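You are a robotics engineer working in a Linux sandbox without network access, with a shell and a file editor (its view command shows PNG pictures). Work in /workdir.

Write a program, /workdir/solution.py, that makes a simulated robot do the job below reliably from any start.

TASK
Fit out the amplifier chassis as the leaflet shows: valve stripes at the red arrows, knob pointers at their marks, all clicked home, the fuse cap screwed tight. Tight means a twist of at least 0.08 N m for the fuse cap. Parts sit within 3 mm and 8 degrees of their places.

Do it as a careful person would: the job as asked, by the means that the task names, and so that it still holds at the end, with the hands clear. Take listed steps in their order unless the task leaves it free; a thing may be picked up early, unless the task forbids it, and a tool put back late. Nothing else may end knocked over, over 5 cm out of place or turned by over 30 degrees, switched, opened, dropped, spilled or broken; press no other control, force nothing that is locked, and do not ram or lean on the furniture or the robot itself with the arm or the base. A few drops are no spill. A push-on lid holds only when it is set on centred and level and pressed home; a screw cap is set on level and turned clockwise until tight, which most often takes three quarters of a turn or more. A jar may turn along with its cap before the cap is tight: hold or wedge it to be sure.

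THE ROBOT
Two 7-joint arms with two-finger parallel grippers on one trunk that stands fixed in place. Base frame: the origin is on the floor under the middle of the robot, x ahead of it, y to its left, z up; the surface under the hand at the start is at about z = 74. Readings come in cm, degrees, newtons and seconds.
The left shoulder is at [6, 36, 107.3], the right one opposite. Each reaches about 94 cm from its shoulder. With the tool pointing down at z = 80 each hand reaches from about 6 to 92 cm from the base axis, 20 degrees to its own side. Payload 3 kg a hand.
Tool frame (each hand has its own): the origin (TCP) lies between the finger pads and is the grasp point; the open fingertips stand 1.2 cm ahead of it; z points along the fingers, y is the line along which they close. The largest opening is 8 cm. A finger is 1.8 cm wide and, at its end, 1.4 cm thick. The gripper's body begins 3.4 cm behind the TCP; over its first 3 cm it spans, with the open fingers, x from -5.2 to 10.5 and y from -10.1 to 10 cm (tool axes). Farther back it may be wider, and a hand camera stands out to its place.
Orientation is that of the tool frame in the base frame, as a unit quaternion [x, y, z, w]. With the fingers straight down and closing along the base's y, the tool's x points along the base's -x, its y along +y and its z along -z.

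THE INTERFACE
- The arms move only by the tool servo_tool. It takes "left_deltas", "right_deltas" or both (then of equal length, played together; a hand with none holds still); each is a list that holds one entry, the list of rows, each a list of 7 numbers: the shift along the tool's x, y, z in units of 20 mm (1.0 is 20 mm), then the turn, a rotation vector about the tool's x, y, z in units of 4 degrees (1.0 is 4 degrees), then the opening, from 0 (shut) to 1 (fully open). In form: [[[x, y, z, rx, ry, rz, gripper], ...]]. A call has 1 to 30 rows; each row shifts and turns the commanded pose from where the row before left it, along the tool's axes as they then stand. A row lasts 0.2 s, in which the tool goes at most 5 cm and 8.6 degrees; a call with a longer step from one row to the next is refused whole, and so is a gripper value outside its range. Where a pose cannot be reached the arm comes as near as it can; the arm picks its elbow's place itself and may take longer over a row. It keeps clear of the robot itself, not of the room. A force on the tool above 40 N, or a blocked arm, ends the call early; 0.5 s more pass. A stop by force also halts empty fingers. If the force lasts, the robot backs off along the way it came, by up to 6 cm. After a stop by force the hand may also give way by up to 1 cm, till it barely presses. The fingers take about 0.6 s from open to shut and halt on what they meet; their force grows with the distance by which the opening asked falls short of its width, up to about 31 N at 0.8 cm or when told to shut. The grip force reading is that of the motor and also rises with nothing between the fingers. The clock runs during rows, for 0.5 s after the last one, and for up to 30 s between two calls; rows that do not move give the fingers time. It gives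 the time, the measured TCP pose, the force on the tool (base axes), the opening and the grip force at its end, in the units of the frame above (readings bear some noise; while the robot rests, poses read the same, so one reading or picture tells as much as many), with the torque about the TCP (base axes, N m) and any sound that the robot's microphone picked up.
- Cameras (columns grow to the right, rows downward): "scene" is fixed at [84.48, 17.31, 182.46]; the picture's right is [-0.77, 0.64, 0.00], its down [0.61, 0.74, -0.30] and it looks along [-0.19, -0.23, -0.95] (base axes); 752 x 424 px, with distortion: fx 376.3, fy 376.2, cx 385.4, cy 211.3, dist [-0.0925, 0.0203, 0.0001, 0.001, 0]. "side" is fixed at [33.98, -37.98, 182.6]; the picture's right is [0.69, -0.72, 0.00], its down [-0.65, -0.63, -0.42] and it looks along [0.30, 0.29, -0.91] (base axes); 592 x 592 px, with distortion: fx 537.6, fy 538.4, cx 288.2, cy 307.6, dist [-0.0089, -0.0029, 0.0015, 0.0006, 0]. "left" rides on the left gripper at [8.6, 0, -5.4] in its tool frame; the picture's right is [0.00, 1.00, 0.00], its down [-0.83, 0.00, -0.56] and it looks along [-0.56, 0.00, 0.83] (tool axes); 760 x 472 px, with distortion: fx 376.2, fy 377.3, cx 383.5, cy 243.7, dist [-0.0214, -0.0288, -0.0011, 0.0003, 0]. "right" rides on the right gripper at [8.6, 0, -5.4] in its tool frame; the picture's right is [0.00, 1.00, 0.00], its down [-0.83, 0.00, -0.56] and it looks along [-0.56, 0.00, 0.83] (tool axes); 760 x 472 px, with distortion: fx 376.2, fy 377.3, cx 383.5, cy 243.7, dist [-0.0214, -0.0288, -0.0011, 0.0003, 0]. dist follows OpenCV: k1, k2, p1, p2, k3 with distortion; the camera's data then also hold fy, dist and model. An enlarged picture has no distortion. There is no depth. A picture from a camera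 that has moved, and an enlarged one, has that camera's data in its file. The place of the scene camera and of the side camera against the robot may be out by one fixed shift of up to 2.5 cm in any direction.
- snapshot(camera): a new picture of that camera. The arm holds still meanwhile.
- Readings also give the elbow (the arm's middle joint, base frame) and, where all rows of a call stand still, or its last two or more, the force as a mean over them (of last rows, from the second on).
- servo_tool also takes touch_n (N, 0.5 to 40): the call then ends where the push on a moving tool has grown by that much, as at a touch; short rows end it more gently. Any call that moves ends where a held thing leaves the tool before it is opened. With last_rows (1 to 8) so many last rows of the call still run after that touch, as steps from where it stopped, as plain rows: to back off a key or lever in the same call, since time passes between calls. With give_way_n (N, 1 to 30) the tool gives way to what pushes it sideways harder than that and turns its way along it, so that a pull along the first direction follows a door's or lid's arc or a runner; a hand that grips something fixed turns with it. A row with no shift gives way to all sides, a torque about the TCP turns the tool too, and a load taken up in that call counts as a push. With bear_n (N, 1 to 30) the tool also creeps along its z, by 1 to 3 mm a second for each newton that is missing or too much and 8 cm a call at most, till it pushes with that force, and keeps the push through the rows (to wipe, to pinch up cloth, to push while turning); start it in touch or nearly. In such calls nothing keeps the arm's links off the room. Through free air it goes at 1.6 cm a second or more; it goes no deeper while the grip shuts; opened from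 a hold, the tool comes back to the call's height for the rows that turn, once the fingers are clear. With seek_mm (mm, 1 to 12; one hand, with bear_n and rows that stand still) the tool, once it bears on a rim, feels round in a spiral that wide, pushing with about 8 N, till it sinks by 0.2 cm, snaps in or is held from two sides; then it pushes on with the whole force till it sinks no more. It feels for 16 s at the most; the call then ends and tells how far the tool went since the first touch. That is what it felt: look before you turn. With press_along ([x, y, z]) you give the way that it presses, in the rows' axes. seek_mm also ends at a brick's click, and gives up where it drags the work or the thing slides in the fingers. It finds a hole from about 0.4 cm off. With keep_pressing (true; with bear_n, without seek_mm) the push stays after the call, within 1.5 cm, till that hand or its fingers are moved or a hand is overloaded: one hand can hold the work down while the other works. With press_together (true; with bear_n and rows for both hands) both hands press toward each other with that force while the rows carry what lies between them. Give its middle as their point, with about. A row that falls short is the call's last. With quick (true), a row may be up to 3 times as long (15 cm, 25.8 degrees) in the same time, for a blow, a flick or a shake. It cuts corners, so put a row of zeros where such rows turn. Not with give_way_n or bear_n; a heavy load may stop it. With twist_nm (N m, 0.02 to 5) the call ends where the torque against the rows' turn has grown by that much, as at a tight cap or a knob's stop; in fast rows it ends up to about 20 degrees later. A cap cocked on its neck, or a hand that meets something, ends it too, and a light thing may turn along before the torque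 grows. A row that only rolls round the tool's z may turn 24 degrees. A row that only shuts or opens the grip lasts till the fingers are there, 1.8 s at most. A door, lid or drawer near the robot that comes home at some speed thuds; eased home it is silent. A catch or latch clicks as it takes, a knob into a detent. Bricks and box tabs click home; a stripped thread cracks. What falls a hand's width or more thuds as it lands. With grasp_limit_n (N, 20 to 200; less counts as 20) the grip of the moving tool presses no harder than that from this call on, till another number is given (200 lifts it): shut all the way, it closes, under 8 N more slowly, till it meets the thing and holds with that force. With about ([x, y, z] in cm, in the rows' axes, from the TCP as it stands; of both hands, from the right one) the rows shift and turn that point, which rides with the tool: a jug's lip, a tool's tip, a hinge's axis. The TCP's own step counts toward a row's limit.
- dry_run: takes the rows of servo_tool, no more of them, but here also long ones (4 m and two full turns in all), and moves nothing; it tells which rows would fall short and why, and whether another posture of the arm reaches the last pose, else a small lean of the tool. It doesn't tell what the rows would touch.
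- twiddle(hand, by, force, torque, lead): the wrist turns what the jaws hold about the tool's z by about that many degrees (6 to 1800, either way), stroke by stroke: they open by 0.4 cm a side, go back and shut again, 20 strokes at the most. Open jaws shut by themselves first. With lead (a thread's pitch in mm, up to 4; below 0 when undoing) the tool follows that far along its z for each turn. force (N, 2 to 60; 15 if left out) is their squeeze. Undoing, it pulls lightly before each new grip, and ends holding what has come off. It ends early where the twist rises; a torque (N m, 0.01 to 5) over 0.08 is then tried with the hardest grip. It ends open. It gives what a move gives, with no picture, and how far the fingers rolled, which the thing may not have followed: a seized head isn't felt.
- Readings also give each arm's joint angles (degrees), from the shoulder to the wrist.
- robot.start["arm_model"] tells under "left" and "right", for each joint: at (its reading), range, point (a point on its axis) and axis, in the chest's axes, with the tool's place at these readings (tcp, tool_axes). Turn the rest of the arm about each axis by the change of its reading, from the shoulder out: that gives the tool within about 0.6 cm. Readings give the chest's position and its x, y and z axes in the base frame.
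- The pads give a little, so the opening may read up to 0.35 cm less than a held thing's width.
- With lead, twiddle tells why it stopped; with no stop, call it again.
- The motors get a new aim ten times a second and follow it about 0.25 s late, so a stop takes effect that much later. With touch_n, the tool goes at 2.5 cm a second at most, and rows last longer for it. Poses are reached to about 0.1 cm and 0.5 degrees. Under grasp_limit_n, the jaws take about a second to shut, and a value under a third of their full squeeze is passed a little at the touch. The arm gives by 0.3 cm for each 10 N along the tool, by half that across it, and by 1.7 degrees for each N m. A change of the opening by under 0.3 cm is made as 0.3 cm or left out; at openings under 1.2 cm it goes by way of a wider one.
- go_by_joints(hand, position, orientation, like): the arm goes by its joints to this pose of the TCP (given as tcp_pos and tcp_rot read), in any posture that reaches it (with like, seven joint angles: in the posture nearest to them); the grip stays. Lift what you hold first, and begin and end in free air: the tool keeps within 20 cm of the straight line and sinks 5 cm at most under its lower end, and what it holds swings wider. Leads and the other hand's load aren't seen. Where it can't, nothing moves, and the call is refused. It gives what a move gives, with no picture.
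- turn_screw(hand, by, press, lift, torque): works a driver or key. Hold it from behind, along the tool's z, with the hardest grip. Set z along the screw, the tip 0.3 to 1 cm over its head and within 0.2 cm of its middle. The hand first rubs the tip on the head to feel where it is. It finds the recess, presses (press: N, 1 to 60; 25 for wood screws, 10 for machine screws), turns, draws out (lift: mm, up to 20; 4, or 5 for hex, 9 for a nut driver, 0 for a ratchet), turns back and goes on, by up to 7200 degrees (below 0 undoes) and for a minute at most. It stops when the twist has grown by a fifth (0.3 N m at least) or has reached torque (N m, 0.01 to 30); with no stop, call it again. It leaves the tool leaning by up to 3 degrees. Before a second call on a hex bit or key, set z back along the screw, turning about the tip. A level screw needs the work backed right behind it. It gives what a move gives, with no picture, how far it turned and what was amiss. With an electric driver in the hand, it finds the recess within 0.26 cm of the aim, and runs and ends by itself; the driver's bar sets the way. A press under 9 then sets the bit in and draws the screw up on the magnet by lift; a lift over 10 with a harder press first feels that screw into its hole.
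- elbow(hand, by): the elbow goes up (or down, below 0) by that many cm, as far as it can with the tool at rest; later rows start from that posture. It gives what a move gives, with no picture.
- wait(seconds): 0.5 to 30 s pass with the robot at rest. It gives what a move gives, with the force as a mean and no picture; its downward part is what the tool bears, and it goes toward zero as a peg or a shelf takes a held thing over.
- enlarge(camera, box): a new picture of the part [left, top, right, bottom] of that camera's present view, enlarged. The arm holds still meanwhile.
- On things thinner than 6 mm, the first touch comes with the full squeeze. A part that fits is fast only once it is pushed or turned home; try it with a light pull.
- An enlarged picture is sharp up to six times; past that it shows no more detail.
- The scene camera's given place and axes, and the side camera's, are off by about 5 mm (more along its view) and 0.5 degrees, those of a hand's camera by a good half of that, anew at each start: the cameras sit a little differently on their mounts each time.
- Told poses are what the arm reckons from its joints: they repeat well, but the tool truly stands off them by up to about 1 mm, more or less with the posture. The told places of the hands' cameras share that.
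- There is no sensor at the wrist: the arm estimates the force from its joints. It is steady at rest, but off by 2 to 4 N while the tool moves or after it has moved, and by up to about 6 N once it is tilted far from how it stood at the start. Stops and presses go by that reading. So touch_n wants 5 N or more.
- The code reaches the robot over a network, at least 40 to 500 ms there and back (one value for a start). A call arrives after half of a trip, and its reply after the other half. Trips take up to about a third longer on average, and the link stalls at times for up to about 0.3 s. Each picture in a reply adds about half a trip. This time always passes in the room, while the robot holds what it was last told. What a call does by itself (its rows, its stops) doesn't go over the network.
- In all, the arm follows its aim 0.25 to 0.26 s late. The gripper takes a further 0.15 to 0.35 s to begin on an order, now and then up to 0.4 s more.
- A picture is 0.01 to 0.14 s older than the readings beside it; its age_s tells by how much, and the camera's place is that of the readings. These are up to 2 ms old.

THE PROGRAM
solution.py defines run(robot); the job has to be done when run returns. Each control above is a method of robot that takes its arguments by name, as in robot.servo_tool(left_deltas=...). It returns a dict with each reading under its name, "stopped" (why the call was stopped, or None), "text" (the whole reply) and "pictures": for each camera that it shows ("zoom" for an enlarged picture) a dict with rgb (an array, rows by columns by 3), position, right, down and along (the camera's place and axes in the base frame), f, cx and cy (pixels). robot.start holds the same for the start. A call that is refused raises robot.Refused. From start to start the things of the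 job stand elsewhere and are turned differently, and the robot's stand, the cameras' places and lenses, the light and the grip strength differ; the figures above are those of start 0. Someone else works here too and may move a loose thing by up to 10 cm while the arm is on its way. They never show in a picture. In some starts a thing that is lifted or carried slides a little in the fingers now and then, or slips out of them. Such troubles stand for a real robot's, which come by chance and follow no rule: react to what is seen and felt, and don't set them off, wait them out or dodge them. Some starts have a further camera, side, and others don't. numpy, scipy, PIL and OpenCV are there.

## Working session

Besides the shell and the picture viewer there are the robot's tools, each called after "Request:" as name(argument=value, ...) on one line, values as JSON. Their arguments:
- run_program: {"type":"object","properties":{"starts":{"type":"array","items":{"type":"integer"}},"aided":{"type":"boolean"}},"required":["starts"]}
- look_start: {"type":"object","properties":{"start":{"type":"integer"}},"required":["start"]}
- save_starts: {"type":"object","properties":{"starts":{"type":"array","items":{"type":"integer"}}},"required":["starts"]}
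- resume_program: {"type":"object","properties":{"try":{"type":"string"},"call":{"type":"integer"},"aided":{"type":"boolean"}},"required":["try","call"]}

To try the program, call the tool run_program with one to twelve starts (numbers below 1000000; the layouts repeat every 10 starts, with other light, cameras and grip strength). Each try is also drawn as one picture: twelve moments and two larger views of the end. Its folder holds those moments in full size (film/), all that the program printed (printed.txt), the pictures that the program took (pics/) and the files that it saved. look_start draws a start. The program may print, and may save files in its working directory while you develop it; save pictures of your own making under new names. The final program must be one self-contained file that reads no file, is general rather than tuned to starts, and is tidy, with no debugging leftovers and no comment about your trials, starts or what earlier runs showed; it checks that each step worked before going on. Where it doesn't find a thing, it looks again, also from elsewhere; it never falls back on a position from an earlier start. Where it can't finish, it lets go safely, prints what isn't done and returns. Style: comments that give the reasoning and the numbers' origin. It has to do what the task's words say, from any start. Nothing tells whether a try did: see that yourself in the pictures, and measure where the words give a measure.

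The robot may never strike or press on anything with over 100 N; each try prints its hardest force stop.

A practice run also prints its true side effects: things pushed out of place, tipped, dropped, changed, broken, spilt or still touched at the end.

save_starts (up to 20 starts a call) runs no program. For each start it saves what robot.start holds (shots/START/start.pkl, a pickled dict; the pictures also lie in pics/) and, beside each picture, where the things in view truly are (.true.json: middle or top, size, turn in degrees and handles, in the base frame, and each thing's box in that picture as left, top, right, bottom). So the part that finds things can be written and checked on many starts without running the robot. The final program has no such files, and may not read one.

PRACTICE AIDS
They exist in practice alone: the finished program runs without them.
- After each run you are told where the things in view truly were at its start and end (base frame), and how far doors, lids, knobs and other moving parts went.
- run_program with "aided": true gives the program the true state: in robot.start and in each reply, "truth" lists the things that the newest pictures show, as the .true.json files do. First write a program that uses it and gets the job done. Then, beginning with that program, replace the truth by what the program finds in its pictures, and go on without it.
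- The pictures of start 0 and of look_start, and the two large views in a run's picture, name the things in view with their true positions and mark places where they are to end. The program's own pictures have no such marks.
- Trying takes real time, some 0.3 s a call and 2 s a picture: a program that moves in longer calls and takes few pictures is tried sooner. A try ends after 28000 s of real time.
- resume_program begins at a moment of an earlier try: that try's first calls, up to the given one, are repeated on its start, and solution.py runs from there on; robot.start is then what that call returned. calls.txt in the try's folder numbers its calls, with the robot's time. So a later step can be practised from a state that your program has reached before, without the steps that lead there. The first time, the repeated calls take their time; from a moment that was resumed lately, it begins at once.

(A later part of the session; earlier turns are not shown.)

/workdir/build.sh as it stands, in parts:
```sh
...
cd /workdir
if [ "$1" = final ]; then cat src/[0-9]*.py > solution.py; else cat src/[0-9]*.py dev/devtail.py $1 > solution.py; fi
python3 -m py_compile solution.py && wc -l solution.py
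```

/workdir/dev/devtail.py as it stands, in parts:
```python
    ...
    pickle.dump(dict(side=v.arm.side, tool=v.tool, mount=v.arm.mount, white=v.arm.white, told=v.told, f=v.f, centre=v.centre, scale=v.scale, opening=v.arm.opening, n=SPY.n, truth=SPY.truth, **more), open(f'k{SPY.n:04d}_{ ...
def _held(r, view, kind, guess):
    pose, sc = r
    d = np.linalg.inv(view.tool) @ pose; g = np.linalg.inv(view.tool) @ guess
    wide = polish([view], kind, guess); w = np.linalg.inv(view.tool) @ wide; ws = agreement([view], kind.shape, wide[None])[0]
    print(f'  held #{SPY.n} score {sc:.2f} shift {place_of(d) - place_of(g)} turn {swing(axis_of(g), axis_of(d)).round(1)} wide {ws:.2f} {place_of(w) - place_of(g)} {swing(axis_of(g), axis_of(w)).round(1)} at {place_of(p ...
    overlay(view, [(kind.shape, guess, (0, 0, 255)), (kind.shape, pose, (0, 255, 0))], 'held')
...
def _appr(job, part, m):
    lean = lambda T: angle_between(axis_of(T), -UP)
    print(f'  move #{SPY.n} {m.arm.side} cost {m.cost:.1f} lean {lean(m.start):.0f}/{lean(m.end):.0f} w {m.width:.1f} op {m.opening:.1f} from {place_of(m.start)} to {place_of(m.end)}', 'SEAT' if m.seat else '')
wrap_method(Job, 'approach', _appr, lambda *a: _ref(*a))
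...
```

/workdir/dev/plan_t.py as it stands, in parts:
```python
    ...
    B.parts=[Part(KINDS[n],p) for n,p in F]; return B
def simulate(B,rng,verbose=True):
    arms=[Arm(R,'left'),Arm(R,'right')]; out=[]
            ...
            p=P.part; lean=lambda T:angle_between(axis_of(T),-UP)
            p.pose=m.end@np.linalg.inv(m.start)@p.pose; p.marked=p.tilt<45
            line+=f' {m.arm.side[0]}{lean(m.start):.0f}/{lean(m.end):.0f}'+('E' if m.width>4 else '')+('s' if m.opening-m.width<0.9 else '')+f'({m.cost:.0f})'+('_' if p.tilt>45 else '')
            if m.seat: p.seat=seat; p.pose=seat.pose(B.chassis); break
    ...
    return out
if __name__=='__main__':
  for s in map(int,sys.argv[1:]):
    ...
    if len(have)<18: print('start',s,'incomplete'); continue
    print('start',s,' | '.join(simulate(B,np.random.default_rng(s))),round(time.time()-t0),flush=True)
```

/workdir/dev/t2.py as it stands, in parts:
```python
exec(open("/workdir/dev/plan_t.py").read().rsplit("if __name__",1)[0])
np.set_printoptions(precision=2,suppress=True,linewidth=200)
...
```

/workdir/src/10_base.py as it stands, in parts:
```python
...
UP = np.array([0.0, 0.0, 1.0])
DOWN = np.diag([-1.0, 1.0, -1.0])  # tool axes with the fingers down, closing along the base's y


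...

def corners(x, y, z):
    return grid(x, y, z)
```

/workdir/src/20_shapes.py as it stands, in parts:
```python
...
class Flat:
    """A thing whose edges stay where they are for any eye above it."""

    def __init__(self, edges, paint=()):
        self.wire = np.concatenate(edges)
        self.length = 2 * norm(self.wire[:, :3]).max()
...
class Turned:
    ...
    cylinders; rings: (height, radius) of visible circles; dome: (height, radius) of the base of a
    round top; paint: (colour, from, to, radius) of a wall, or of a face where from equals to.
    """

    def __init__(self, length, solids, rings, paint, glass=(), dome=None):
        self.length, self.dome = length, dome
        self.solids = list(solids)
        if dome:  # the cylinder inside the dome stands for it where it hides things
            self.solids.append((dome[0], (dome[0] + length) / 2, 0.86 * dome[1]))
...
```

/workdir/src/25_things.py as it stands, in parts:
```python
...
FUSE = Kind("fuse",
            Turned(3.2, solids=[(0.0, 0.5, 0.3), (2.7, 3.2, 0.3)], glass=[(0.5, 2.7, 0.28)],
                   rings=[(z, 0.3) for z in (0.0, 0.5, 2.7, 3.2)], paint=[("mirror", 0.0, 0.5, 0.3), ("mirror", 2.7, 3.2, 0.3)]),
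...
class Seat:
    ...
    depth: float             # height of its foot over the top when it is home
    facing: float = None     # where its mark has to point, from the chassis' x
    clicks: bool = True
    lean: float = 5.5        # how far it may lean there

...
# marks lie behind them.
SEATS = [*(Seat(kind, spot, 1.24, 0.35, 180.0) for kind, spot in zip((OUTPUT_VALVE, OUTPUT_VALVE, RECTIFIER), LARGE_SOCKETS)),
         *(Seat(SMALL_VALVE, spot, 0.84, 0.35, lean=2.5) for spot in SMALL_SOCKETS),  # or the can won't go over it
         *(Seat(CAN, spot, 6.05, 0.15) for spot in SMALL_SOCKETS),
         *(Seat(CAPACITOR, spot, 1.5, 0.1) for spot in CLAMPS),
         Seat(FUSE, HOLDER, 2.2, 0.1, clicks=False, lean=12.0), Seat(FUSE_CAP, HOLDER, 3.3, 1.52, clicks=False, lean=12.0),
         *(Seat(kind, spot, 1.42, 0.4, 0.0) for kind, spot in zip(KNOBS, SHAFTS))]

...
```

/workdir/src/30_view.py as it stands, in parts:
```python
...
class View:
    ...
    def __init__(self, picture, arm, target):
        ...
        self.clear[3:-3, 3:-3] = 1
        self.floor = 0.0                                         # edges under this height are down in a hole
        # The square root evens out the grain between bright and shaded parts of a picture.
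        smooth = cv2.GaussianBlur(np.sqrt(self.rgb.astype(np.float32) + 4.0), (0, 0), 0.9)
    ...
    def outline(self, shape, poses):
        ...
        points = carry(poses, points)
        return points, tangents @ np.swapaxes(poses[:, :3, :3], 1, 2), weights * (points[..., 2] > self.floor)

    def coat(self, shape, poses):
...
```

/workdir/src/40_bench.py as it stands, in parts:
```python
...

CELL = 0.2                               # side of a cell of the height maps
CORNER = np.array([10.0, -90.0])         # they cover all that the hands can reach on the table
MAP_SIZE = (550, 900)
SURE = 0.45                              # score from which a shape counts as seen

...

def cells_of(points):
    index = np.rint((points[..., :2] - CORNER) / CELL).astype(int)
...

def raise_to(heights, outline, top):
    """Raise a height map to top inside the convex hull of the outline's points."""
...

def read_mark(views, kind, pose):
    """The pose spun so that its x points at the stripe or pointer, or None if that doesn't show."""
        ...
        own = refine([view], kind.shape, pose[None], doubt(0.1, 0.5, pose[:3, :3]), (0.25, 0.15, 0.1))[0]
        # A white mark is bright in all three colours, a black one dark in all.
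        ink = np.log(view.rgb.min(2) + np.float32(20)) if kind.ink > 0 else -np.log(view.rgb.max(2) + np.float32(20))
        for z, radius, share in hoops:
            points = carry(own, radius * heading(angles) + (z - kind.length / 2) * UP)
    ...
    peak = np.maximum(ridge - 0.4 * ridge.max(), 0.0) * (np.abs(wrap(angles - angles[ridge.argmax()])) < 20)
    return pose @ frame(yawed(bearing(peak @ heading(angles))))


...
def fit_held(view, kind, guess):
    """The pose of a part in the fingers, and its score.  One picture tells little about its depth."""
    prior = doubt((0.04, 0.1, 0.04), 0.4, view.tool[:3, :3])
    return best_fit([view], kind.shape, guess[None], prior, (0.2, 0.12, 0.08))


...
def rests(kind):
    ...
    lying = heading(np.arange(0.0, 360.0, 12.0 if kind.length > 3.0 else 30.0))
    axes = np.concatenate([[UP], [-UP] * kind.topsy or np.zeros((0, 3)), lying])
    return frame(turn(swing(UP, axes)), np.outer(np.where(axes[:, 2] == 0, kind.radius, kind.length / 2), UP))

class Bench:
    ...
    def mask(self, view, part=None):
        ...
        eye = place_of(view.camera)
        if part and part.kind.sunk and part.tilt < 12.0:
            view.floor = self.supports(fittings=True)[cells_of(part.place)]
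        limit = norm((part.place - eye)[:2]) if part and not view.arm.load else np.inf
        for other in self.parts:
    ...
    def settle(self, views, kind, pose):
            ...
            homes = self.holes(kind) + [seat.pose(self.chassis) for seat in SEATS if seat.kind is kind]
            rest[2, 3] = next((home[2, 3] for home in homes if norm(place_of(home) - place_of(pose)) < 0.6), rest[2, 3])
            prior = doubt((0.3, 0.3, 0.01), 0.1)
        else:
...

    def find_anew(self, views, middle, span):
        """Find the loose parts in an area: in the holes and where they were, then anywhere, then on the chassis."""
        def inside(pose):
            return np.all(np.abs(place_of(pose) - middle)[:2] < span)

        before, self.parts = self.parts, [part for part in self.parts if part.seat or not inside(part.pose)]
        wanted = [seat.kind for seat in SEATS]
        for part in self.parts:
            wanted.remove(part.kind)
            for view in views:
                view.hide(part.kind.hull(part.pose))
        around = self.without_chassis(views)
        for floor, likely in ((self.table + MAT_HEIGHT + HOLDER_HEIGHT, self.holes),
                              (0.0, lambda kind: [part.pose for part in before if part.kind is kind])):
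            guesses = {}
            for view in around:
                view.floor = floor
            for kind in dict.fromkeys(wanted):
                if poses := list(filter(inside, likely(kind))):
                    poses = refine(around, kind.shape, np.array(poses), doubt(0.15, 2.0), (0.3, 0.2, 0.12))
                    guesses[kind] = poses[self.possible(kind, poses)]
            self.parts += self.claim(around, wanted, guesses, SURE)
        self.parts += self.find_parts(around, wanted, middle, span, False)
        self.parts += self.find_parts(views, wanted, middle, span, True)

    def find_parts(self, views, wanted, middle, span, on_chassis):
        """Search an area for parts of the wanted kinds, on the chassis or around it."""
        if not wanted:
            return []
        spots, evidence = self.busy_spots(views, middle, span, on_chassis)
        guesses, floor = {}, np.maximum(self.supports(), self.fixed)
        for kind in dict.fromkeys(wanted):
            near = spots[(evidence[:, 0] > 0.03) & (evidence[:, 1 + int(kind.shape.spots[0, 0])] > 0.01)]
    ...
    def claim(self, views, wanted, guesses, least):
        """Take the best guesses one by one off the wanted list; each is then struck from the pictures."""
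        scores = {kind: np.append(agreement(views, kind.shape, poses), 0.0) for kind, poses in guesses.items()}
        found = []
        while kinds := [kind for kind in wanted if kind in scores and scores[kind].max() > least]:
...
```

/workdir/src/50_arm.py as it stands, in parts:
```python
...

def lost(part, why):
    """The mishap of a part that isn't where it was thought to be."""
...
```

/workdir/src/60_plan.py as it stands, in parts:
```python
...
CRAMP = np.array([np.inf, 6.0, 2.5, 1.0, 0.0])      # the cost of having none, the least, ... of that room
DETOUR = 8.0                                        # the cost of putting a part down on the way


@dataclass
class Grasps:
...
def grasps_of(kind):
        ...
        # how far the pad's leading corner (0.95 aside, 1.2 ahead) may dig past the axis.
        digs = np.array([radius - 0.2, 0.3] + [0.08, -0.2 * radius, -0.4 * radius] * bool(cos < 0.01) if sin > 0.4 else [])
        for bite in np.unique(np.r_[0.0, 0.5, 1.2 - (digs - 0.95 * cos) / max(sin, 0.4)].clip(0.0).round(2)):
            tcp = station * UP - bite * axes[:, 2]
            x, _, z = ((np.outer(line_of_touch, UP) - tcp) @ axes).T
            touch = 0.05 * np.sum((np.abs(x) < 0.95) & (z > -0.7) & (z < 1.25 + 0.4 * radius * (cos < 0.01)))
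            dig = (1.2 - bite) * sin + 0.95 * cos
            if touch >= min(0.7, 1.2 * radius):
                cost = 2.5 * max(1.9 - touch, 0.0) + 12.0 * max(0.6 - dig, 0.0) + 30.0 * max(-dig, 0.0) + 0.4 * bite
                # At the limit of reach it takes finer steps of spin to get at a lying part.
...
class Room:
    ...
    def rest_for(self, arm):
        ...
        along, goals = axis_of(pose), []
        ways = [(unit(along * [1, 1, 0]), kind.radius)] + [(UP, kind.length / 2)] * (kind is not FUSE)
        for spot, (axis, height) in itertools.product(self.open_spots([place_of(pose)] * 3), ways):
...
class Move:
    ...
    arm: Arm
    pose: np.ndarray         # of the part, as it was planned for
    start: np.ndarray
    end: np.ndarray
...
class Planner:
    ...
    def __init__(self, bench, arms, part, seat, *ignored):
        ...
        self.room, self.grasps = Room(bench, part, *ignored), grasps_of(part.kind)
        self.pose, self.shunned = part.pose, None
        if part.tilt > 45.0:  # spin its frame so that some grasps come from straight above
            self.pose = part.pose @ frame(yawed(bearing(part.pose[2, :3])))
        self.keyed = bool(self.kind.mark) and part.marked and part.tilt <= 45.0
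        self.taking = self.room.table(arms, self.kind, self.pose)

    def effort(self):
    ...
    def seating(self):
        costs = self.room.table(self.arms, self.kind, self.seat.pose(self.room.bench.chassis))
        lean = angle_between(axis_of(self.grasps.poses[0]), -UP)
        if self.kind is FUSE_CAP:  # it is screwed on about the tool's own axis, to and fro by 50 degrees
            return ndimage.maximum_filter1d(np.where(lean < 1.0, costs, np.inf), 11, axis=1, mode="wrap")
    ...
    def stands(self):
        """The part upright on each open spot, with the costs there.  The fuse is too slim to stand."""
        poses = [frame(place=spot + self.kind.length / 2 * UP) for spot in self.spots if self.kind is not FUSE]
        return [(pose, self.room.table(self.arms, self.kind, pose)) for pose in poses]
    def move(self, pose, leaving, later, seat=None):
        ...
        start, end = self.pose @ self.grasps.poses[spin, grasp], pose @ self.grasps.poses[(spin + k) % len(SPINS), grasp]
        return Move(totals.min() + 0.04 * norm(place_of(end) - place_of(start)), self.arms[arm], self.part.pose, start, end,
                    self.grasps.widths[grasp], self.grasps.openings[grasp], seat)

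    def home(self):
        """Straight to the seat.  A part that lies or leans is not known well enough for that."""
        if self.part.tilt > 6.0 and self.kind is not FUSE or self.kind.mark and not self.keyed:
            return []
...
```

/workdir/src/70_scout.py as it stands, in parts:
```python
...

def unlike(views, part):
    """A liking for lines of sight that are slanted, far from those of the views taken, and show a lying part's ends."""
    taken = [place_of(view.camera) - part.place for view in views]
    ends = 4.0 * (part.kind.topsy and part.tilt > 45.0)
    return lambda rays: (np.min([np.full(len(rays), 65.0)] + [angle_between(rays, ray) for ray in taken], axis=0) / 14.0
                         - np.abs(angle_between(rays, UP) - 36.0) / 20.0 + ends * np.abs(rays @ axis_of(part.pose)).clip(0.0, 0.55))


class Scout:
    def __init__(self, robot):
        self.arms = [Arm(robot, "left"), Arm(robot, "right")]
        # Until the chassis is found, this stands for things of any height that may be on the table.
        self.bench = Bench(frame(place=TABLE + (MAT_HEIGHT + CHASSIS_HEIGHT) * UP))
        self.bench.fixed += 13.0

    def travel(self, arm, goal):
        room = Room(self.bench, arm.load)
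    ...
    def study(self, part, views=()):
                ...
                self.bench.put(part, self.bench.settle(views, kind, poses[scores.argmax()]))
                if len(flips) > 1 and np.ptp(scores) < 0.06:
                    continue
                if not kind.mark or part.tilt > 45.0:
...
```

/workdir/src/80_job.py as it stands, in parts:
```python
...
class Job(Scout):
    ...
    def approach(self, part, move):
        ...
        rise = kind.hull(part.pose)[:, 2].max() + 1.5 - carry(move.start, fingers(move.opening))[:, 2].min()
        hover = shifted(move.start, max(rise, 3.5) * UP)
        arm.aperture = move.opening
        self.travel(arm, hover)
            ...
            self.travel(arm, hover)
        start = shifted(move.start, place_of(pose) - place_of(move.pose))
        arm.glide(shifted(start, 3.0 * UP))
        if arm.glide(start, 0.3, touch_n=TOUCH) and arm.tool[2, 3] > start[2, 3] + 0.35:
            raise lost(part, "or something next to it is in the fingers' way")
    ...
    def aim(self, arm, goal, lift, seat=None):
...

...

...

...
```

```bash
cd /workdir && cp -r src /tmp/src_016 && python3 - <<'EOF'
exec(open('dev/sub.py').read())
# ---- shapes / floor
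sub('src/20_shapes.py',
('''    """A thing whose edges stay where they are for any eye above it."""

''','''    """A thing whose edges stay where they are for any eye above it."""
    stands = True

'''),
('''    round top; paint: (colour, from, to, radius) of a wall, or of a face where from equals to.
    """

    def __init__(self, length, solids, rings, paint, glass=(), dome=None):
        self.length, self.dome = length, dome
''','''    round top; paint: (colour, from, to, radius) of a wall, or of a face where from equals to.
    One that is too slim to stand is upright only in a hole or in the fingers.
    """

    def __init__(self, length, solids, rings, paint, glass=(), dome=None, stands=True):
        self.length, self.dome, self.stands = length, dome, stands
'''))
sub('src/25_things.py',
('''glass=[(0.5, 2.7, 0.28)],''','''glass=[(0.5, 2.7, 0.28)], stands=False,'''),
('''    clicks: bool = True
''','''    entered: float = 0.0     # under this height over its home a part is past all rims
    clicks: bool = True
'''),
('''    facing: float = None     # where its mark has to point, from the chassis' x
    entered: float = 0.0     # under this height over its home a part is past all rims
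''','''    entered: float           # under this height over its home it is past all rims
    facing: float = None     # where its mark has to point, from the chassis' x
'''),
('Seat(kind, spot, 1.24, 0.35, 180.0)','Seat(kind, spot, 1.24, 0.35, 0.65, 180.0)'),
('0.84, 0.35, lean','0.84, 0.35, 0.4, lean'),
('6.05, 0.15)','6.05, 0.15, 0.55)'),
('1.5, 0.1)','1.5, 0.1, 1.0)'),
('2.2, 0.1, clicks','2.2, 0.1, 1.0, clicks'),
('3.3, 1.52, clicks','3.3, 1.52, 0.52, clicks'),
('1.42, 0.4, 0.0)','1.42, 0.4, 0.75, 0.0)'))
s=open('src/40_bench.py').read()
i=s.index('CELL = 0.2'); j=s.index('SURE = 0.45'); consts=s[i:j]
i2=s.index('def cells_of'); j2=s.index('def raise_to'); cells=s[i2:j2]
s=s.replace(consts,'').replace(cells,''); open('src/40_bench.py','w').write(s)
sub('src/10_base.py',('''closing along the base's y
''','''closing along the base's y
'''+consts.replace('               ','').replace('= 0.2     ','= 0.2                       ').replace('])   ','])  ')),
('''def corners(x, y, z):
    return grid(x, y, z)
''','''def corners(x, y, z):
    return grid(x, y, z)


'''+cells.rstrip()+'\n'))
sub('src/30_view.py',
('''        self.floor = 0.0                                         # edges under this height are down in a hole
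''','''        self.floor = None                                        # a height map of the tops that have holes
'''),
('''        return points, tangents @ np.swapaxes(poses[:, :3, :3], 1, 2), weights * (points[..., 2] > self.floor)
''','''        if not shape.stands and self.floor is not None:
            weights = weights * ((points[..., 2] > self.floor[cells_of(place_of(poses))][:, None]) | (poses[:, 2, 2:3] < 0.9))
        return points, tangents @ np.swapaxes(poses[:, :3, :3], 1, 2), weights
'''))
sub('src/40_bench.py',
('''        if part and part.kind.sunk and part.tilt < 12.0:
            view.floor = self.supports(fittings=True)[cells_of(part.place)]
''','''        view.floor = self.supports(fittings=True)
'''),
('''    axes = np.concatenate([[UP], [-UP] * kind.topsy or np.zeros((0, 3)), lying])
''','''    axes = np.array([*[UP] * kind.shape.stands, *[-UP] * kind.topsy, *lying])
'''),
('''            rest[2, 3] = next((home[2, 3] for home in homes if norm(place_of(home) - place_of(pose)) < 0.6), rest[2, 3])
''','''            rest[:3, 3] = next((place_of(home) for home in homes if norm(place_of(home) - place_of(pose)) < 0.7), rest[:3, 3])
'''))
between('src/40_bench.py','    def find_anew','        if not wanted:\n','''    def find_anew(self, views, middle, span):
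        """Find the loose parts in an area: in the holes and where they were, then anywhere, then on the chassis."""
        def inside(pose):
            return np.all(np.abs(place_of(pose) - middle)[:2] < span)

        before, self.parts = self.parts, [part for part in self.parts if part.seat or not inside(part.pose)]
        wanted, floor = [seat.kind for seat in SEATS], self.supports(fittings=True)
        for part in self.parts:
            wanted.remove(part.kind)
        for view in views:
            view.floor = floor
            for part in self.parts:
                view.hide(part.kind.hull(part.pose))
        around, likely = self.without_chassis(views), {}
        for kind in dict.fromkeys(wanted):
            if poses := list(filter(inside, self.holes(kind) + [part.pose for part in before if part.kind is kind])):
                poses = refine(around, kind.shape, np.array(poses), doubt(0.15, 2.0), (0.3, 0.2, 0.12))
                likely[kind] = poses[self.possible(kind, poses)]
        self.parts += self.claim(around, wanted, likely, SURE + 0.2)  # what is less clear has to hold its own against the search
        self.parts += self.claim(around, wanted, self.guess(around, wanted, middle, span, False, likely), SURE)
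        # The chassis' sockets and clamps look much like parts.
        self.parts += self.claim(views, wanted, self.guess(views, wanted, middle, span, True, {}), SURE + 0.15)

    def guess(self, views, wanted, middle, span, on_chassis, guesses):
        """Add to the guessed poses of each wanted kind by searching an area, on the chassis or around it."""
''')
sub('src/40_bench.py',
('''        if not wanted:
            return []
''','''        if not wanted:
            return guesses
'''),
('''        guesses, floor = {}, np.maximum(self.supports(), self.fixed)
''','''        floor = np.maximum(self.supports(), self.fixed)
'''),
('''                guesses[kind] = poses[self.possible(kind, poses)]
        return self.claim(views, wanted, guesses, SURE + 0.15 * on_chassis)  # its sockets and clamps look much like parts
''','''                guesses[kind] = np.concatenate([poses[self.possible(kind, poses)], guesses.get(kind, poses[:0])])
        return guesses
'''),
('''        scores = {kind: np.append(agreement(views, kind.shape, poses), 0.0) for kind, poses in guesses.items()}
''','''        guesses = {kind: poses for kind, poses in guesses.items() if kind in wanted}
        scores = {kind: np.append(agreement(views, kind.shape, poses), 0.0) for kind, poses in guesses.items()}
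'''))
# ---- marks
sub('src/40_bench.py',
('''def read_mark(views, kind, pose):''','''def ink_of(view, kind):
    """A picture in which a part's mark is bright: a white mark is so in all three colours, a black one dark in all."""
    return np.log(view.rgb.min(2) + np.float32(20)) if kind.ink > 0 else -np.log(view.rgb.max(2) + np.float32(20))


def pointer_skew(view, kind, pose):
    """The angle from a pose's x to the pointer near it, or None.  The bar's own direction is good to 0.6 degrees."""
    along, across = np.linspace(0.25, 0.9, 8), np.linspace(-0.4, 0.4, 41)
    values = sample(ink_of(view, kind), view.project(carry(pose, grid(along, across, [kind.length / 2])))).reshape(8, -1)
    peak, plain = values.max(1, keepdims=True), np.median(values, axis=1, keepdims=True)
    weights = np.maximum(values - (peak + plain) / 2, 1e-9)
    middles = weights @ across / weights.sum(1)
    bar = np.polyfit(along, middles, 1)
    straight = np.std(middles - np.polyval(bar, along)) < 0.008
    return np.degrees(np.arctan(bar[0])) if straight and np.min(peak - plain) > 0.25 and abs(bar[1]) < 0.15 else None


def read_mark(views, kind, pose):'''),
('''        # A white mark is bright in all three colours, a black one dark in all.
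        ink = np.log(view.rgb.min(2) + np.float32(20)) if kind.ink > 0 else -np.log(view.rgb.max(2) + np.float32(20))
''','''        ink = ink_of(view, kind)
'''),
('''    return pose @ frame(yawed(bearing(peak @ heading(angles))))
''','''    pose = pose @ frame(yawed(bearing(peak @ heading(angles))))
    if kind.mark == "stripe":
        return pose
    skews = [skew for view in views if (skew := pointer_skew(view, kind, pose)) is not None]
    return pose @ frame(yawed(np.median(skews))) if skews else None
'''),
('''    """The pose of a part in the fingers, and its score.  One picture tells little about its depth."""
    prior = doubt((0.04, 0.1, 0.04), 0.4, view.tool[:3, :3])
    return best_fit([view], kind.shape, guess[None], prior, (0.2, 0.12, 0.08))
''','''    """The pose of a part in the fingers.  One picture tells little about its depth, so the guess counts for much."""
    pose = refine([view], kind.shape, guess[None], doubt((0.04, 0.1, 0.04), 0.4, view.tool[:3, :3]), (0.2, 0.12, 0.08))[0]
    if kind.mark == "pointer":  # a knob has flats, which the pads turn to themselves
        return pose @ frame(yawed(pointer_skew(view, kind, pose) or 0.0))
    return pose
'''))
# ---- views
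between('src/70_scout.py','def unlike','class Scout','''def unlike(views, part):
    """A liking for lines of sight that add most to the views taken of a part, and show its ends if it lies.

    A picture tells only in which plane through the eye the part's axis lies, so these planes should cross.
    """
    axis, taken = axis_of(part.pose), [place_of(view.camera) - part.place for view in views]
    ends = 4.0 * (part.kind.topsy and part.tilt > 45.0)

    def liking(rays):
        news = [angle_between(rays, ray).clip(0.0, 65.0) / 28.0 + 3.0 * norm(np.cross(unit(np.cross(axis, rays)), unit(np.cross(axis, ray))))
                for ray in taken]
        return np.min(news or [0.0], axis=0) - np.abs(angle_between(rays, UP) - 36.0) / 20.0 + ends * np.abs(rays @ axis).clip(0.0, 0.55)
    return liking


''')
sub('src/70_scout.py',
('''                if len(flips) > 1 and np.ptp(scores) < 0.06:
''','''                if len(flips) > 1 and np.ptp(scores) < 0.06 or count == 2 and scores.max() < SURE + 0.25:
'''))
# ---- planner
sub('src/60_plan.py',
('''        digs = np.array([radius - 0.2, 0.3] + [0.08, -0.2 * radius, -0.4 * radius] * bool(cos < 0.01) if sin > 0.4 else [])
''','''        digs = np.array([radius - 0.2, 0.3] + [0.08] * bool(cos < 0.01) if sin > 0.4 else [])
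'''),
('''(z > -0.7) & (z < 1.25 + 0.4 * radius * (cos < 0.01)))''','''(z > -0.7) & (z < 1.25))'''),
(''' + 30.0 * max(-dig, 0.0) + 0.4 * bite''',''' + 0.4 * bite'''),
('''    pose: np.ndarray         # of the part, as it was planned for
''','''    pose: np.ndarray         # of the part as it is taken
    roll: np.ndarray         # the way that the open fingers have to roll it before that
'''),
('''        self.pose, self.shunned = part.pose, None
        if part.tilt > 45.0:  # spin its frame so that some grasps come from straight above
            self.pose = part.pose @ frame(yawed(bearing(part.pose[2, :3])))
        self.keyed = bool(self.kind.mark) and part.marked and part.tilt <= 45.0
        self.taking = self.room.table(arms, self.kind, self.pose)
''','''        self.pose, self.roll, self.shunned = part.pose, np.zeros(3), None
        if part.tilt > 45.0:  # spin its frame so that some grasps come from straight above
            self.pose = part.pose @ frame(yawed(bearing(part.pose[2, :3])))
        self.keyed = bool(self.kind.mark) and part.marked and part.tilt <= 45.0
        self.taking = self.room.table(arms, self.kind, self.pose)
        if part.tilt > 45.0 and self.taking.min() > AWKWARD:
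            rolls = np.outer([0.6, -0.6, 1.0, -1.0, 1.5, -1.5], unit(np.cross(axis_of(part.pose), UP)))
            self.taking, self.roll = min([(self.taking, self.roll), *((self.rolled(roll), roll) for roll in rolls)], key=lambda way: way[0].min())
            self.pose = shifted(self.pose, self.roll)

    def rolled(self, roll):
        """The costs of taking a lying part where the open fingers, astride its upper half, can roll it."""
        pose = shifted(self.pose, roll)
        hull = self.kind.hull(pose)
        if np.any(self.room.heights[cells_of(hull)] > hull[:, 2] + 0.2):
            return self.taking + np.inf
        astride = shifted(self.pose @ self.grasps.poses, ASTRIDE * self.kind.radius * UP)
        costs = np.maximum(self.room.table(self.arms, self.kind, pose), self.room.costs(self.arms, astride, self.grasps.openings))
        return np.where(self.grasps.widths < self.kind.length + 0.01 * (self.kind.length < 3.0) * 99, costs + 3.0 + norm(roll), np.inf)
'''.replace('self.grasps.widths < self.kind.length + 0.01 * (self.kind.length < 3.0) * 99','self.grasps.widths != self.kind.length')),
('''DETOUR = 8.0                                        # the cost of putting a part down on the way
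''','''DETOUR = 8.0                                        # the cost of putting a part down on the way
AWKWARD = 10.0                                      # the cost from which it may pay to roll a part before taking it
ASTRIDE = 0.65                                      # the fingers are this many of its radii higher while they roll it
'''),
('''self.arms[arm], self.part.pose, start, end,
                    self.grasps.widths''','''self.arms[arm], shifted(self.part.pose, self.roll),
                    self.roll, start, end, self.grasps.widths'''),
('''        costs = self.room.table(self.arms, self.kind, self.seat.pose(self.room.bench.chassis))
        lean = angle_between(axis_of(self.grasps.poses[0]), -UP)
''','''        pose = self.seat.pose(self.room.bench.chassis)
        costs = self.room.table(self.arms, self.kind, pose)
        eyes = place_of(pose @ self.grasps.poses @ self.arms[0].lens) + 2.5 * UP  # the camera should see the part on its way in
        costs += 5.0 * self.room.hidden(carry(pose, [self.kind.length / 2 * UP]), eyes.reshape(-1, 3)).reshape(costs.shape[1:])
        lean = angle_between(axis_of(self.grasps.poses[0]), -UP)
'''),
('''for spot in self.spots if self.kind is not FUSE]''','''for spot in self.spots if self.kind.shape.stands]'''),
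('''with the costs there.  The fuse is too slim to stand."""''','''with the costs there."""'''),
('''        if self.part.tilt > 6.0 and self.kind is not FUSE or''','''        if self.part.tilt > 6.0 and self.kind.shape.stands or'''),
('''* (kind is not FUSE)''','''* kind.shape.stands'''))
# ---- job
sub('src/50_arm.py',
('''def lost(part, why):''','''class Stuck(Mishap):
    """The hands can't get at a part."""


def lost(part, why):'''))
sub('src/80_job.py',
('''        hover = shifted(move.start, max(rise, 3.5) * UP)
''','''        hover = shifted(move.start, max(rise, 3.5) * UP - move.roll)
'''),
('''        start = shifted(move.start, place_of(pose) - place_of(move.pose))
        arm.glide(shifted(start, 3.0 * UP))
''','''        pose = shifted(pose, move.roll)
        start = shifted(move.start, place_of(pose) - place_of(move.pose))
        arm.glide(shifted(start, 3.0 * UP - move.roll))
        if move.roll.any():
            astride = shifted(start, ASTRIDE * kind.radius * UP)
            arm.glide(shifted(astride, -move.roll), 0.3, touch_n=TOUCH)
            arm.glide(astride, 0.1, touch_n=TOUCH)
'''),
('''        pose, score = fit_held(view, kind, arm.tool @ arm.hold)
''','''        pose = fit_held(view, kind, arm.tool @ arm.hold)
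'''),
('''            goal = chassis @ np.linalg.inv(self.bench.chassis) @ goal
''','''            goal = chassis @ np.linalg.inv(self.bench.chassis) @ goal
            self.bench.move_chassis(shifted(self.bench.chassis, (place_of(chassis) - place_of(self.bench.chassis)) * [0.6, 0.6, 0.0]))  # it creeps
'''),
('''        raise Mishap(f"the {part.kind.name} can't be taken")''','''        raise Stuck(f"the {part.kind.name} can't be taken")'''),
('''        return (norm(error[:2, 3]) < 0.25 and abs(error[2, 3]) < 0.4 and part.tilt < part.seat.lean
''','''        return (norm(error[:2, 3]) < 0.5 and abs(error[2, 3]) < 0.4 and part.tilt < part.seat.lean
'''),
('''        """Whether a part is fast and well within the 0.3 cm and 8 degrees that are asked for."""''',
 '''        """Whether a part is fast, and well within the 8 degrees that are asked for.  Its seat leaves it 0.1 cm of play."""'''))
between('src/80_job.py','    def press','    def insert','''    def press(self, arm, tool, seat):
        """Lower the part lightly and, unless it has met a rim, push it home.  Tells whether it went home."""
        arm.glide(shifted(tool, -0.6 * UP), 0.11, touch_n=TOUCH)
        if arm.tool[2, 3] > tool[2, 3] + seat.entered:
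            return False
        if seat.clicks:
            # Pushing up on it bends the arm by 0.05 cm for each N, and outwards by a seventh of that.
            inward = unit((arm.shoulder - place_of(tool)) * [1, 1, 0])
            arm.glide(shifted(arm.tool, (1.7 + arm.tool[2, 3] - tool[2, 3]) * (inward / 7.0 - UP)), 0.11, touch_n=PRESS)
        return arm.heard("snap") or not seat.clicks

''')
between('src/80_job.py','    def attempt','    def inspect','''    def attempt(self, step, *arguments):
        """Take a step, and if it goes wrong put things in order again, as far as that can be done.  Gives the mishaps."""
        mishaps = []
        for _ in range(4):
            try:
                step(*arguments)
                break
            except Mishap as mishap:
                print(f"Trouble: {mishap}.")
                mishaps.append(mishap)
                step, arguments = self.recover, [mishap]
        return mishaps

    def fit(self, seat):
        covered = [other for other in SEATS[:SEATS.index(seat)] if other.spot == seat.spot]
        for _ in range(MOVES):
            if self.is_done(seat) or not all(map(self.is_done, covered)) or any(arm.load for arm in self.arms):
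                break
            if any(isinstance(mishap, Stuck) for mishap in self.attempt(self.advance, seat)):
                break

''')
sub('dev/devtail.py',("""def _held(r, view, kind, guess):
    pose, sc = r
""","""def _held(pose, view, kind, guess):
    sc = agreement([view], kind.shape, pose[None])[0]
"""),("""    wide = polish([view], kind, guess); w = np.linalg.inv(view.tool) @ wide; ws = agreement([view], kind.shape, wide[None])[0]
""",""),(""" turn {swing(axis_of(g), axis_of(d)).round(1)} wide {ws:.2f} {place_of(w) - place_of(g)} {swing(axis_of(g), axis_of(w)).round(1)} at""",""" spin {wrap(bearing((np.linalg.inv(guess) @ pose)[:3, 0])):.1f} at"""),
("[:-40]","[:-7]"),("""'SEAT' if m.seat else '')""","""'SEAT' if m.seat else '', f'ROLL {m.roll}' if m.roll.any() else '')"""))
sub('dev/plan_t.py',("np.linalg.inv(m.start)@p.pose","np.linalg.inv(m.start)@m.pose"),("+('E' if m.width>4 else '')","+('E' if m.width>4 else '')+(f'R{norm(m.roll):.1f}' if m.roll.any() else '')"))
EOF
./build.sh; sed -n 15,25p src/10_base.py; export OMP_NUM_THREADS=1; (python3 dev/plan_t.py 3 0 5 6 > /tmp/p1.txt 2>&1 &) ; python3 dev/plan_t.py 8 9 1 4 2>&1; sleep 20; cat /tmp/p1.txt
```

```text
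2035 solution.py
# ---------------------------------------------------------------------------------------------
# Geometry (most helpers take stacks of vectors or poses as well as single ones)
# ---------------------------------------------------------------------------------------------

UP = np.array([0.0, 0.0, 1.0])
DOWN = np.diag([-1.0, 1.0, -1.0])  # tool axes with the fingers down, closing along the base's y
CELL = 0.2 # side of a cell of the height maps
CORNER = np.array([10.0, -90.0])        # they cover all that the hands can reach on the table
MAP_SIZE = (550, 900)


start 8 output v: l8/8(1) | output v: l0/0(4) | rectifie: l15/15(8) | small va: l0/0(2) | small va: l7/8(3) | small va: l19/19E(51)_ l30/60(16) l8/8(3) | screenin: r8/8(4) | screenin: r30/60s(24) r0/0(3) | screenin: r0/0E(46)_ r38/53(18) r0/0(3) | filter c: r14/15(30)_ r30/60(18) r8/8(2) | filter c: r45/45(15) r0/0(2) | fuse: r0/0(6) | fuse cap: r0/0(5) | red knob: r7/8(6) | blue kno: l7/8s(8) | green kn: l7/8s(8) | yellow k: r15/15(16) r0/0s(6) | white kn: l7/30(23) l8/8s(11) 63
start 9 output v: l7/8(2) | output v: l15/15(6) | rectifie: l8/8(11) r0/0(2) | small va: l0/0(2) | small va: l7/8(2) | small va: FAIL [ 3.9 23.2 -3.5] tilt 90 take inf seat 1.0 | screenin: r0/0(3) | screenin: r0/0(3) | screenin: r0/0(32)_ l45/45(16) r7/8(2) | filter c: r45/45(17) r7/8(4) | filter c: r30/60(28) r7/7(3) | fuse: r0/0(6) | fuse cap: r0/0(5) | red knob: r0/0(8) | blue kno: l15/15(17) l7/8s(6) | green kn: l7/8s(7) | yellow k: r0/0s(7) | white kn: l8/8s(17) 38
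start 1 output v: l0/0(1) | output v: r32/60(23) r0/0(2) | rectifie: l7/8(5) | small va: l1/0(2) | small va: l7/8(3) | small va: r17/15(42)_ l45/45(19) l8/8(3) | screenin: r0/0(3) | screenin: r45/45(23) r0/0(4) | screenin: r18/18(42)_ l45/45(17) l8/8(2) | filter c: r45/45(17) r8/8(3) | filter c: r29/60(21) r8/7(3) | fuse: r0/0(5) | fuse cap: r30/30(37)_ r52/38(34) r0/0(7) | red knob: r15/15s(13) | blue kno: l7/8s(9) | green kn: l15/15s(11) | yellow k: r22/23(20) l0/0s(7) | white kn: r0/0s(11) 58
start 4 output v: l15/15(14) l15/15(5) | output v: l23/22(9) | rectifie: l15/15(12) r7/7(3) | small va: l0/0(2) | small va: l7/7(5) | small va: l15/15(6) | screenin: r15/15(6) | screenin: r10/10E(41)_ r37/52(21) r0/0(4) | screenin: r3/3(44)_ r45/45(19) r0/0(2) | filter c: r7/7(3) | filter c: r30/60(18) r0/0(2) | fuse: r0/0(6) | fuse cap: r30/60(21) r0/0(4) | red knob: r7/7(4) | blue kno: r7/7s(7) | green kn: l6/30(19) l8/7s(7) | yellow k: r6/30(17) r7/7s(6) | white kn: l15/15s(14) 53
start 3 output v: l15/15(4) | output v: FAIL [13.3 24.1 -3. ] tilt 92 take inf seat 3.5 | rectifie: l15/15(16) r15/15(5) | small va: l0/0(2) | small va: l7/8(3) | small va: l0/10E(39)_ r30/60(16) r8/8(2) | screenin: r15/15(9) | screenin: r15/15(5) | screenin: r0/10E(36)_ r45/45(15) r7/8(2) | filter c: r18/15(35)_ r45/45(18) r8/8(2) | filter c: l45/45(16) r0/0(2) | fuse: r7/8(6) | fuse cap: r0/0(5) | red knob: r7/8(6) | blue kno: l7/8s(9) | green kn: l7/8s(7) | yellow k: r7/8s(7) | white kn: l0/0s(13) 53
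start 0 output v: l0/0(1) | output v: l4/3(37)_ l45/45(15) l0/0(1) | rectifie: l0/0(2) | small va: l0/0(2) | small va: l7/7(3) | small va: l10/10E(44)_ l45/45(19) r0/0(2) | screenin: r0/0(3) | screenin: r0/0(32)_ r45/45(17) r0/0(2) | screenin: r10/0s(37)_ r45/45(17) r7/7(2) | filter c: r8/7(2) | filter c: r30/60(17) r8/8(3) | fuse: r7/8(6) | fuse cap: r0/0(6) | red knob: r15/15(7) | blue kno: r7/7s(9) | green kn: l7/7s(7) | yellow k: r23/23(17) l0/0s(6) | white kn: l12/37(23) r0/0s(10) 59
start 5 output v: l0/0(1) | output v: l1/0(42)_ l37/52(18) l0/0(1) | rectifie: l0/0(2) | small va: l0/0(2) | small va: l7/8(2) | small va: l10/10E(50)_ r45/45(24) r8/8(3) | screenin: r8/8(12) l0/0(2) | screenin: r15/15(7) | screenin: r15/15(5) | filter c: r30/60(16) r7/8(3) | filter c: r1/10(29)_ r30/60(17) r0/0(2) | fuse: r0/0(5) | fuse cap: r0/0(5) | red knob: r15/15(10) | blue kno: l7/7s(10) | green kn: l7/7s(8) | yellow k: r15/15(17) r8/7s(7) | white kn: l7/8s(11) 48
start 6 output v: l8/8(2) | output v: FAIL [ 3.7 23.4 -3. ] tilt 91 take inf seat 0.5 | rectifie: l23/23(11) | small va: l0/0(2) | small va: l0/0(4) | small va: l7/8(4) | screenin: r0/0(4) | screenin: r0/0(34)_ l37/53(17) l0/0(3) | screenin: r39/52(30) r8/8(2) | filter c: r38/52(26) r8/8(3) | filter c: r10/0(33)_ r45/45(17) r8/8(2) | fuse: r7/7(6) | fuse cap: r31/60(22) r0/0(5) | red knob: r8/8(6) | blue kno: r15/15s(9) | green kn: l7/8s(10) | yellow k: r15/15(19) r8/8s(7) | white kn: r2/8(23) r8/7s(10) 50
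```

```bash
cd /workdir && python3 - <<'EOF'
exec(open('dev/sub.py').read())
between('dev/plan_t.py','def simulate',"if __name__",'''def simulate(B,rng,seats=SEATS):
    job=Job(R); job.bench=B; job.study=lambda part: setattr(part,'marked',part.tilt<45); out=[]
    for p in B.parts: p.pose=p.pose@frame(yawed(rng.uniform(0,360)))
    for seat in seats:
        line=seat.kind.name[:8]+':'
        for hop in range(10):
            try: p,m=job.choose(seat)
            except Stuck:
                p=min((p for p in B.parts if p.kind is seat.kind and not p.seat),key=lambda p:p.tilt)
                line+=f' FAIL {p.place-place_of(B.chassis)} tilt {p.tilt:.0f}'; p.pose=seat.pose(B.chassis); p.seat=seat; break
            lean=lambda T:angle_between(axis_of(T),-UP)
            if p.kind is not seat.kind: line+=f' <{p.kind.name[:8]}{(p.place-place_of(B.chassis))[:2]}>'
            p.pose=m.end@np.linalg.inv(m.start)@m.pose
            line+=f' {m.arm.side[0]}{lean(m.start):.0f}/{lean(m.end):.0f}'+('E' if m.width>4 else '')+(f'R{norm(m.roll):.1f}' if m.roll.any() else '')+('s' if m.opening-m.width<0.9 else '')+f'({m.cost:.0f})'+('_' if p.tilt>45 else '')
            if m.seat: p.seat=seat; p.pose=seat.pose(B.chassis); break
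        out.append(line)
    return out
''')
sub('dev/plan_t.py',("np.random.default_rng(s))","np.random.default_rng(s),SEATS[:int(os.environ.get('N',18))])"))
sub('src/10_base.py',('''CELL = 0.2 # side of a cell of the height maps
CORNER = np.array([10.0, -90.0])        # they cover''','''CELL = 0.2                         # side of a cell of the height maps
CORNER = np.array([10.0, -90.0])   # they cover'''))
EOF
export OMP_NUM_THREADS=1; (N=6 python3 dev/plan_t.py 3 > /tmp/p1.txt 2>&1 &) ; N=6 python3 dev/plan_t.py 6 9 2>&1; sleep 20; cat /tmp/p1.txt
```

```text
start 6 output v: l8/8(2) | output v: <small va[-0.5 23. ]> l7/8(10) l1/0(46)_ l30/60(25) l8/8(6) | rectifie: l23/23(11) | small va: l0/0(2) | small va: l0/0(4) | small va: l8/8(4) 26
start 9 output v: l7/8(2) | output v: l15/15(6) | rectifie: l8/8(11) r0/0(2) | small va: l0/0(2) | small va: l7/8(2) | small va: FAIL [ 3.9 23.2 -3.5] tilt 90 14
start 3 output v: l15/15(4) | output v: <rectifie[ 8.5 37. ]> l15/15(15) <small va[ 3.7 25.5]> l0/20E(41)_ FAIL [13.3 24.1 -3. ] tilt 92 | rectifie: r15/15(5) | small va: l0/0(2) | small va: l7/8(3) | small va: l45/45(18) r7/8(3) 32
```

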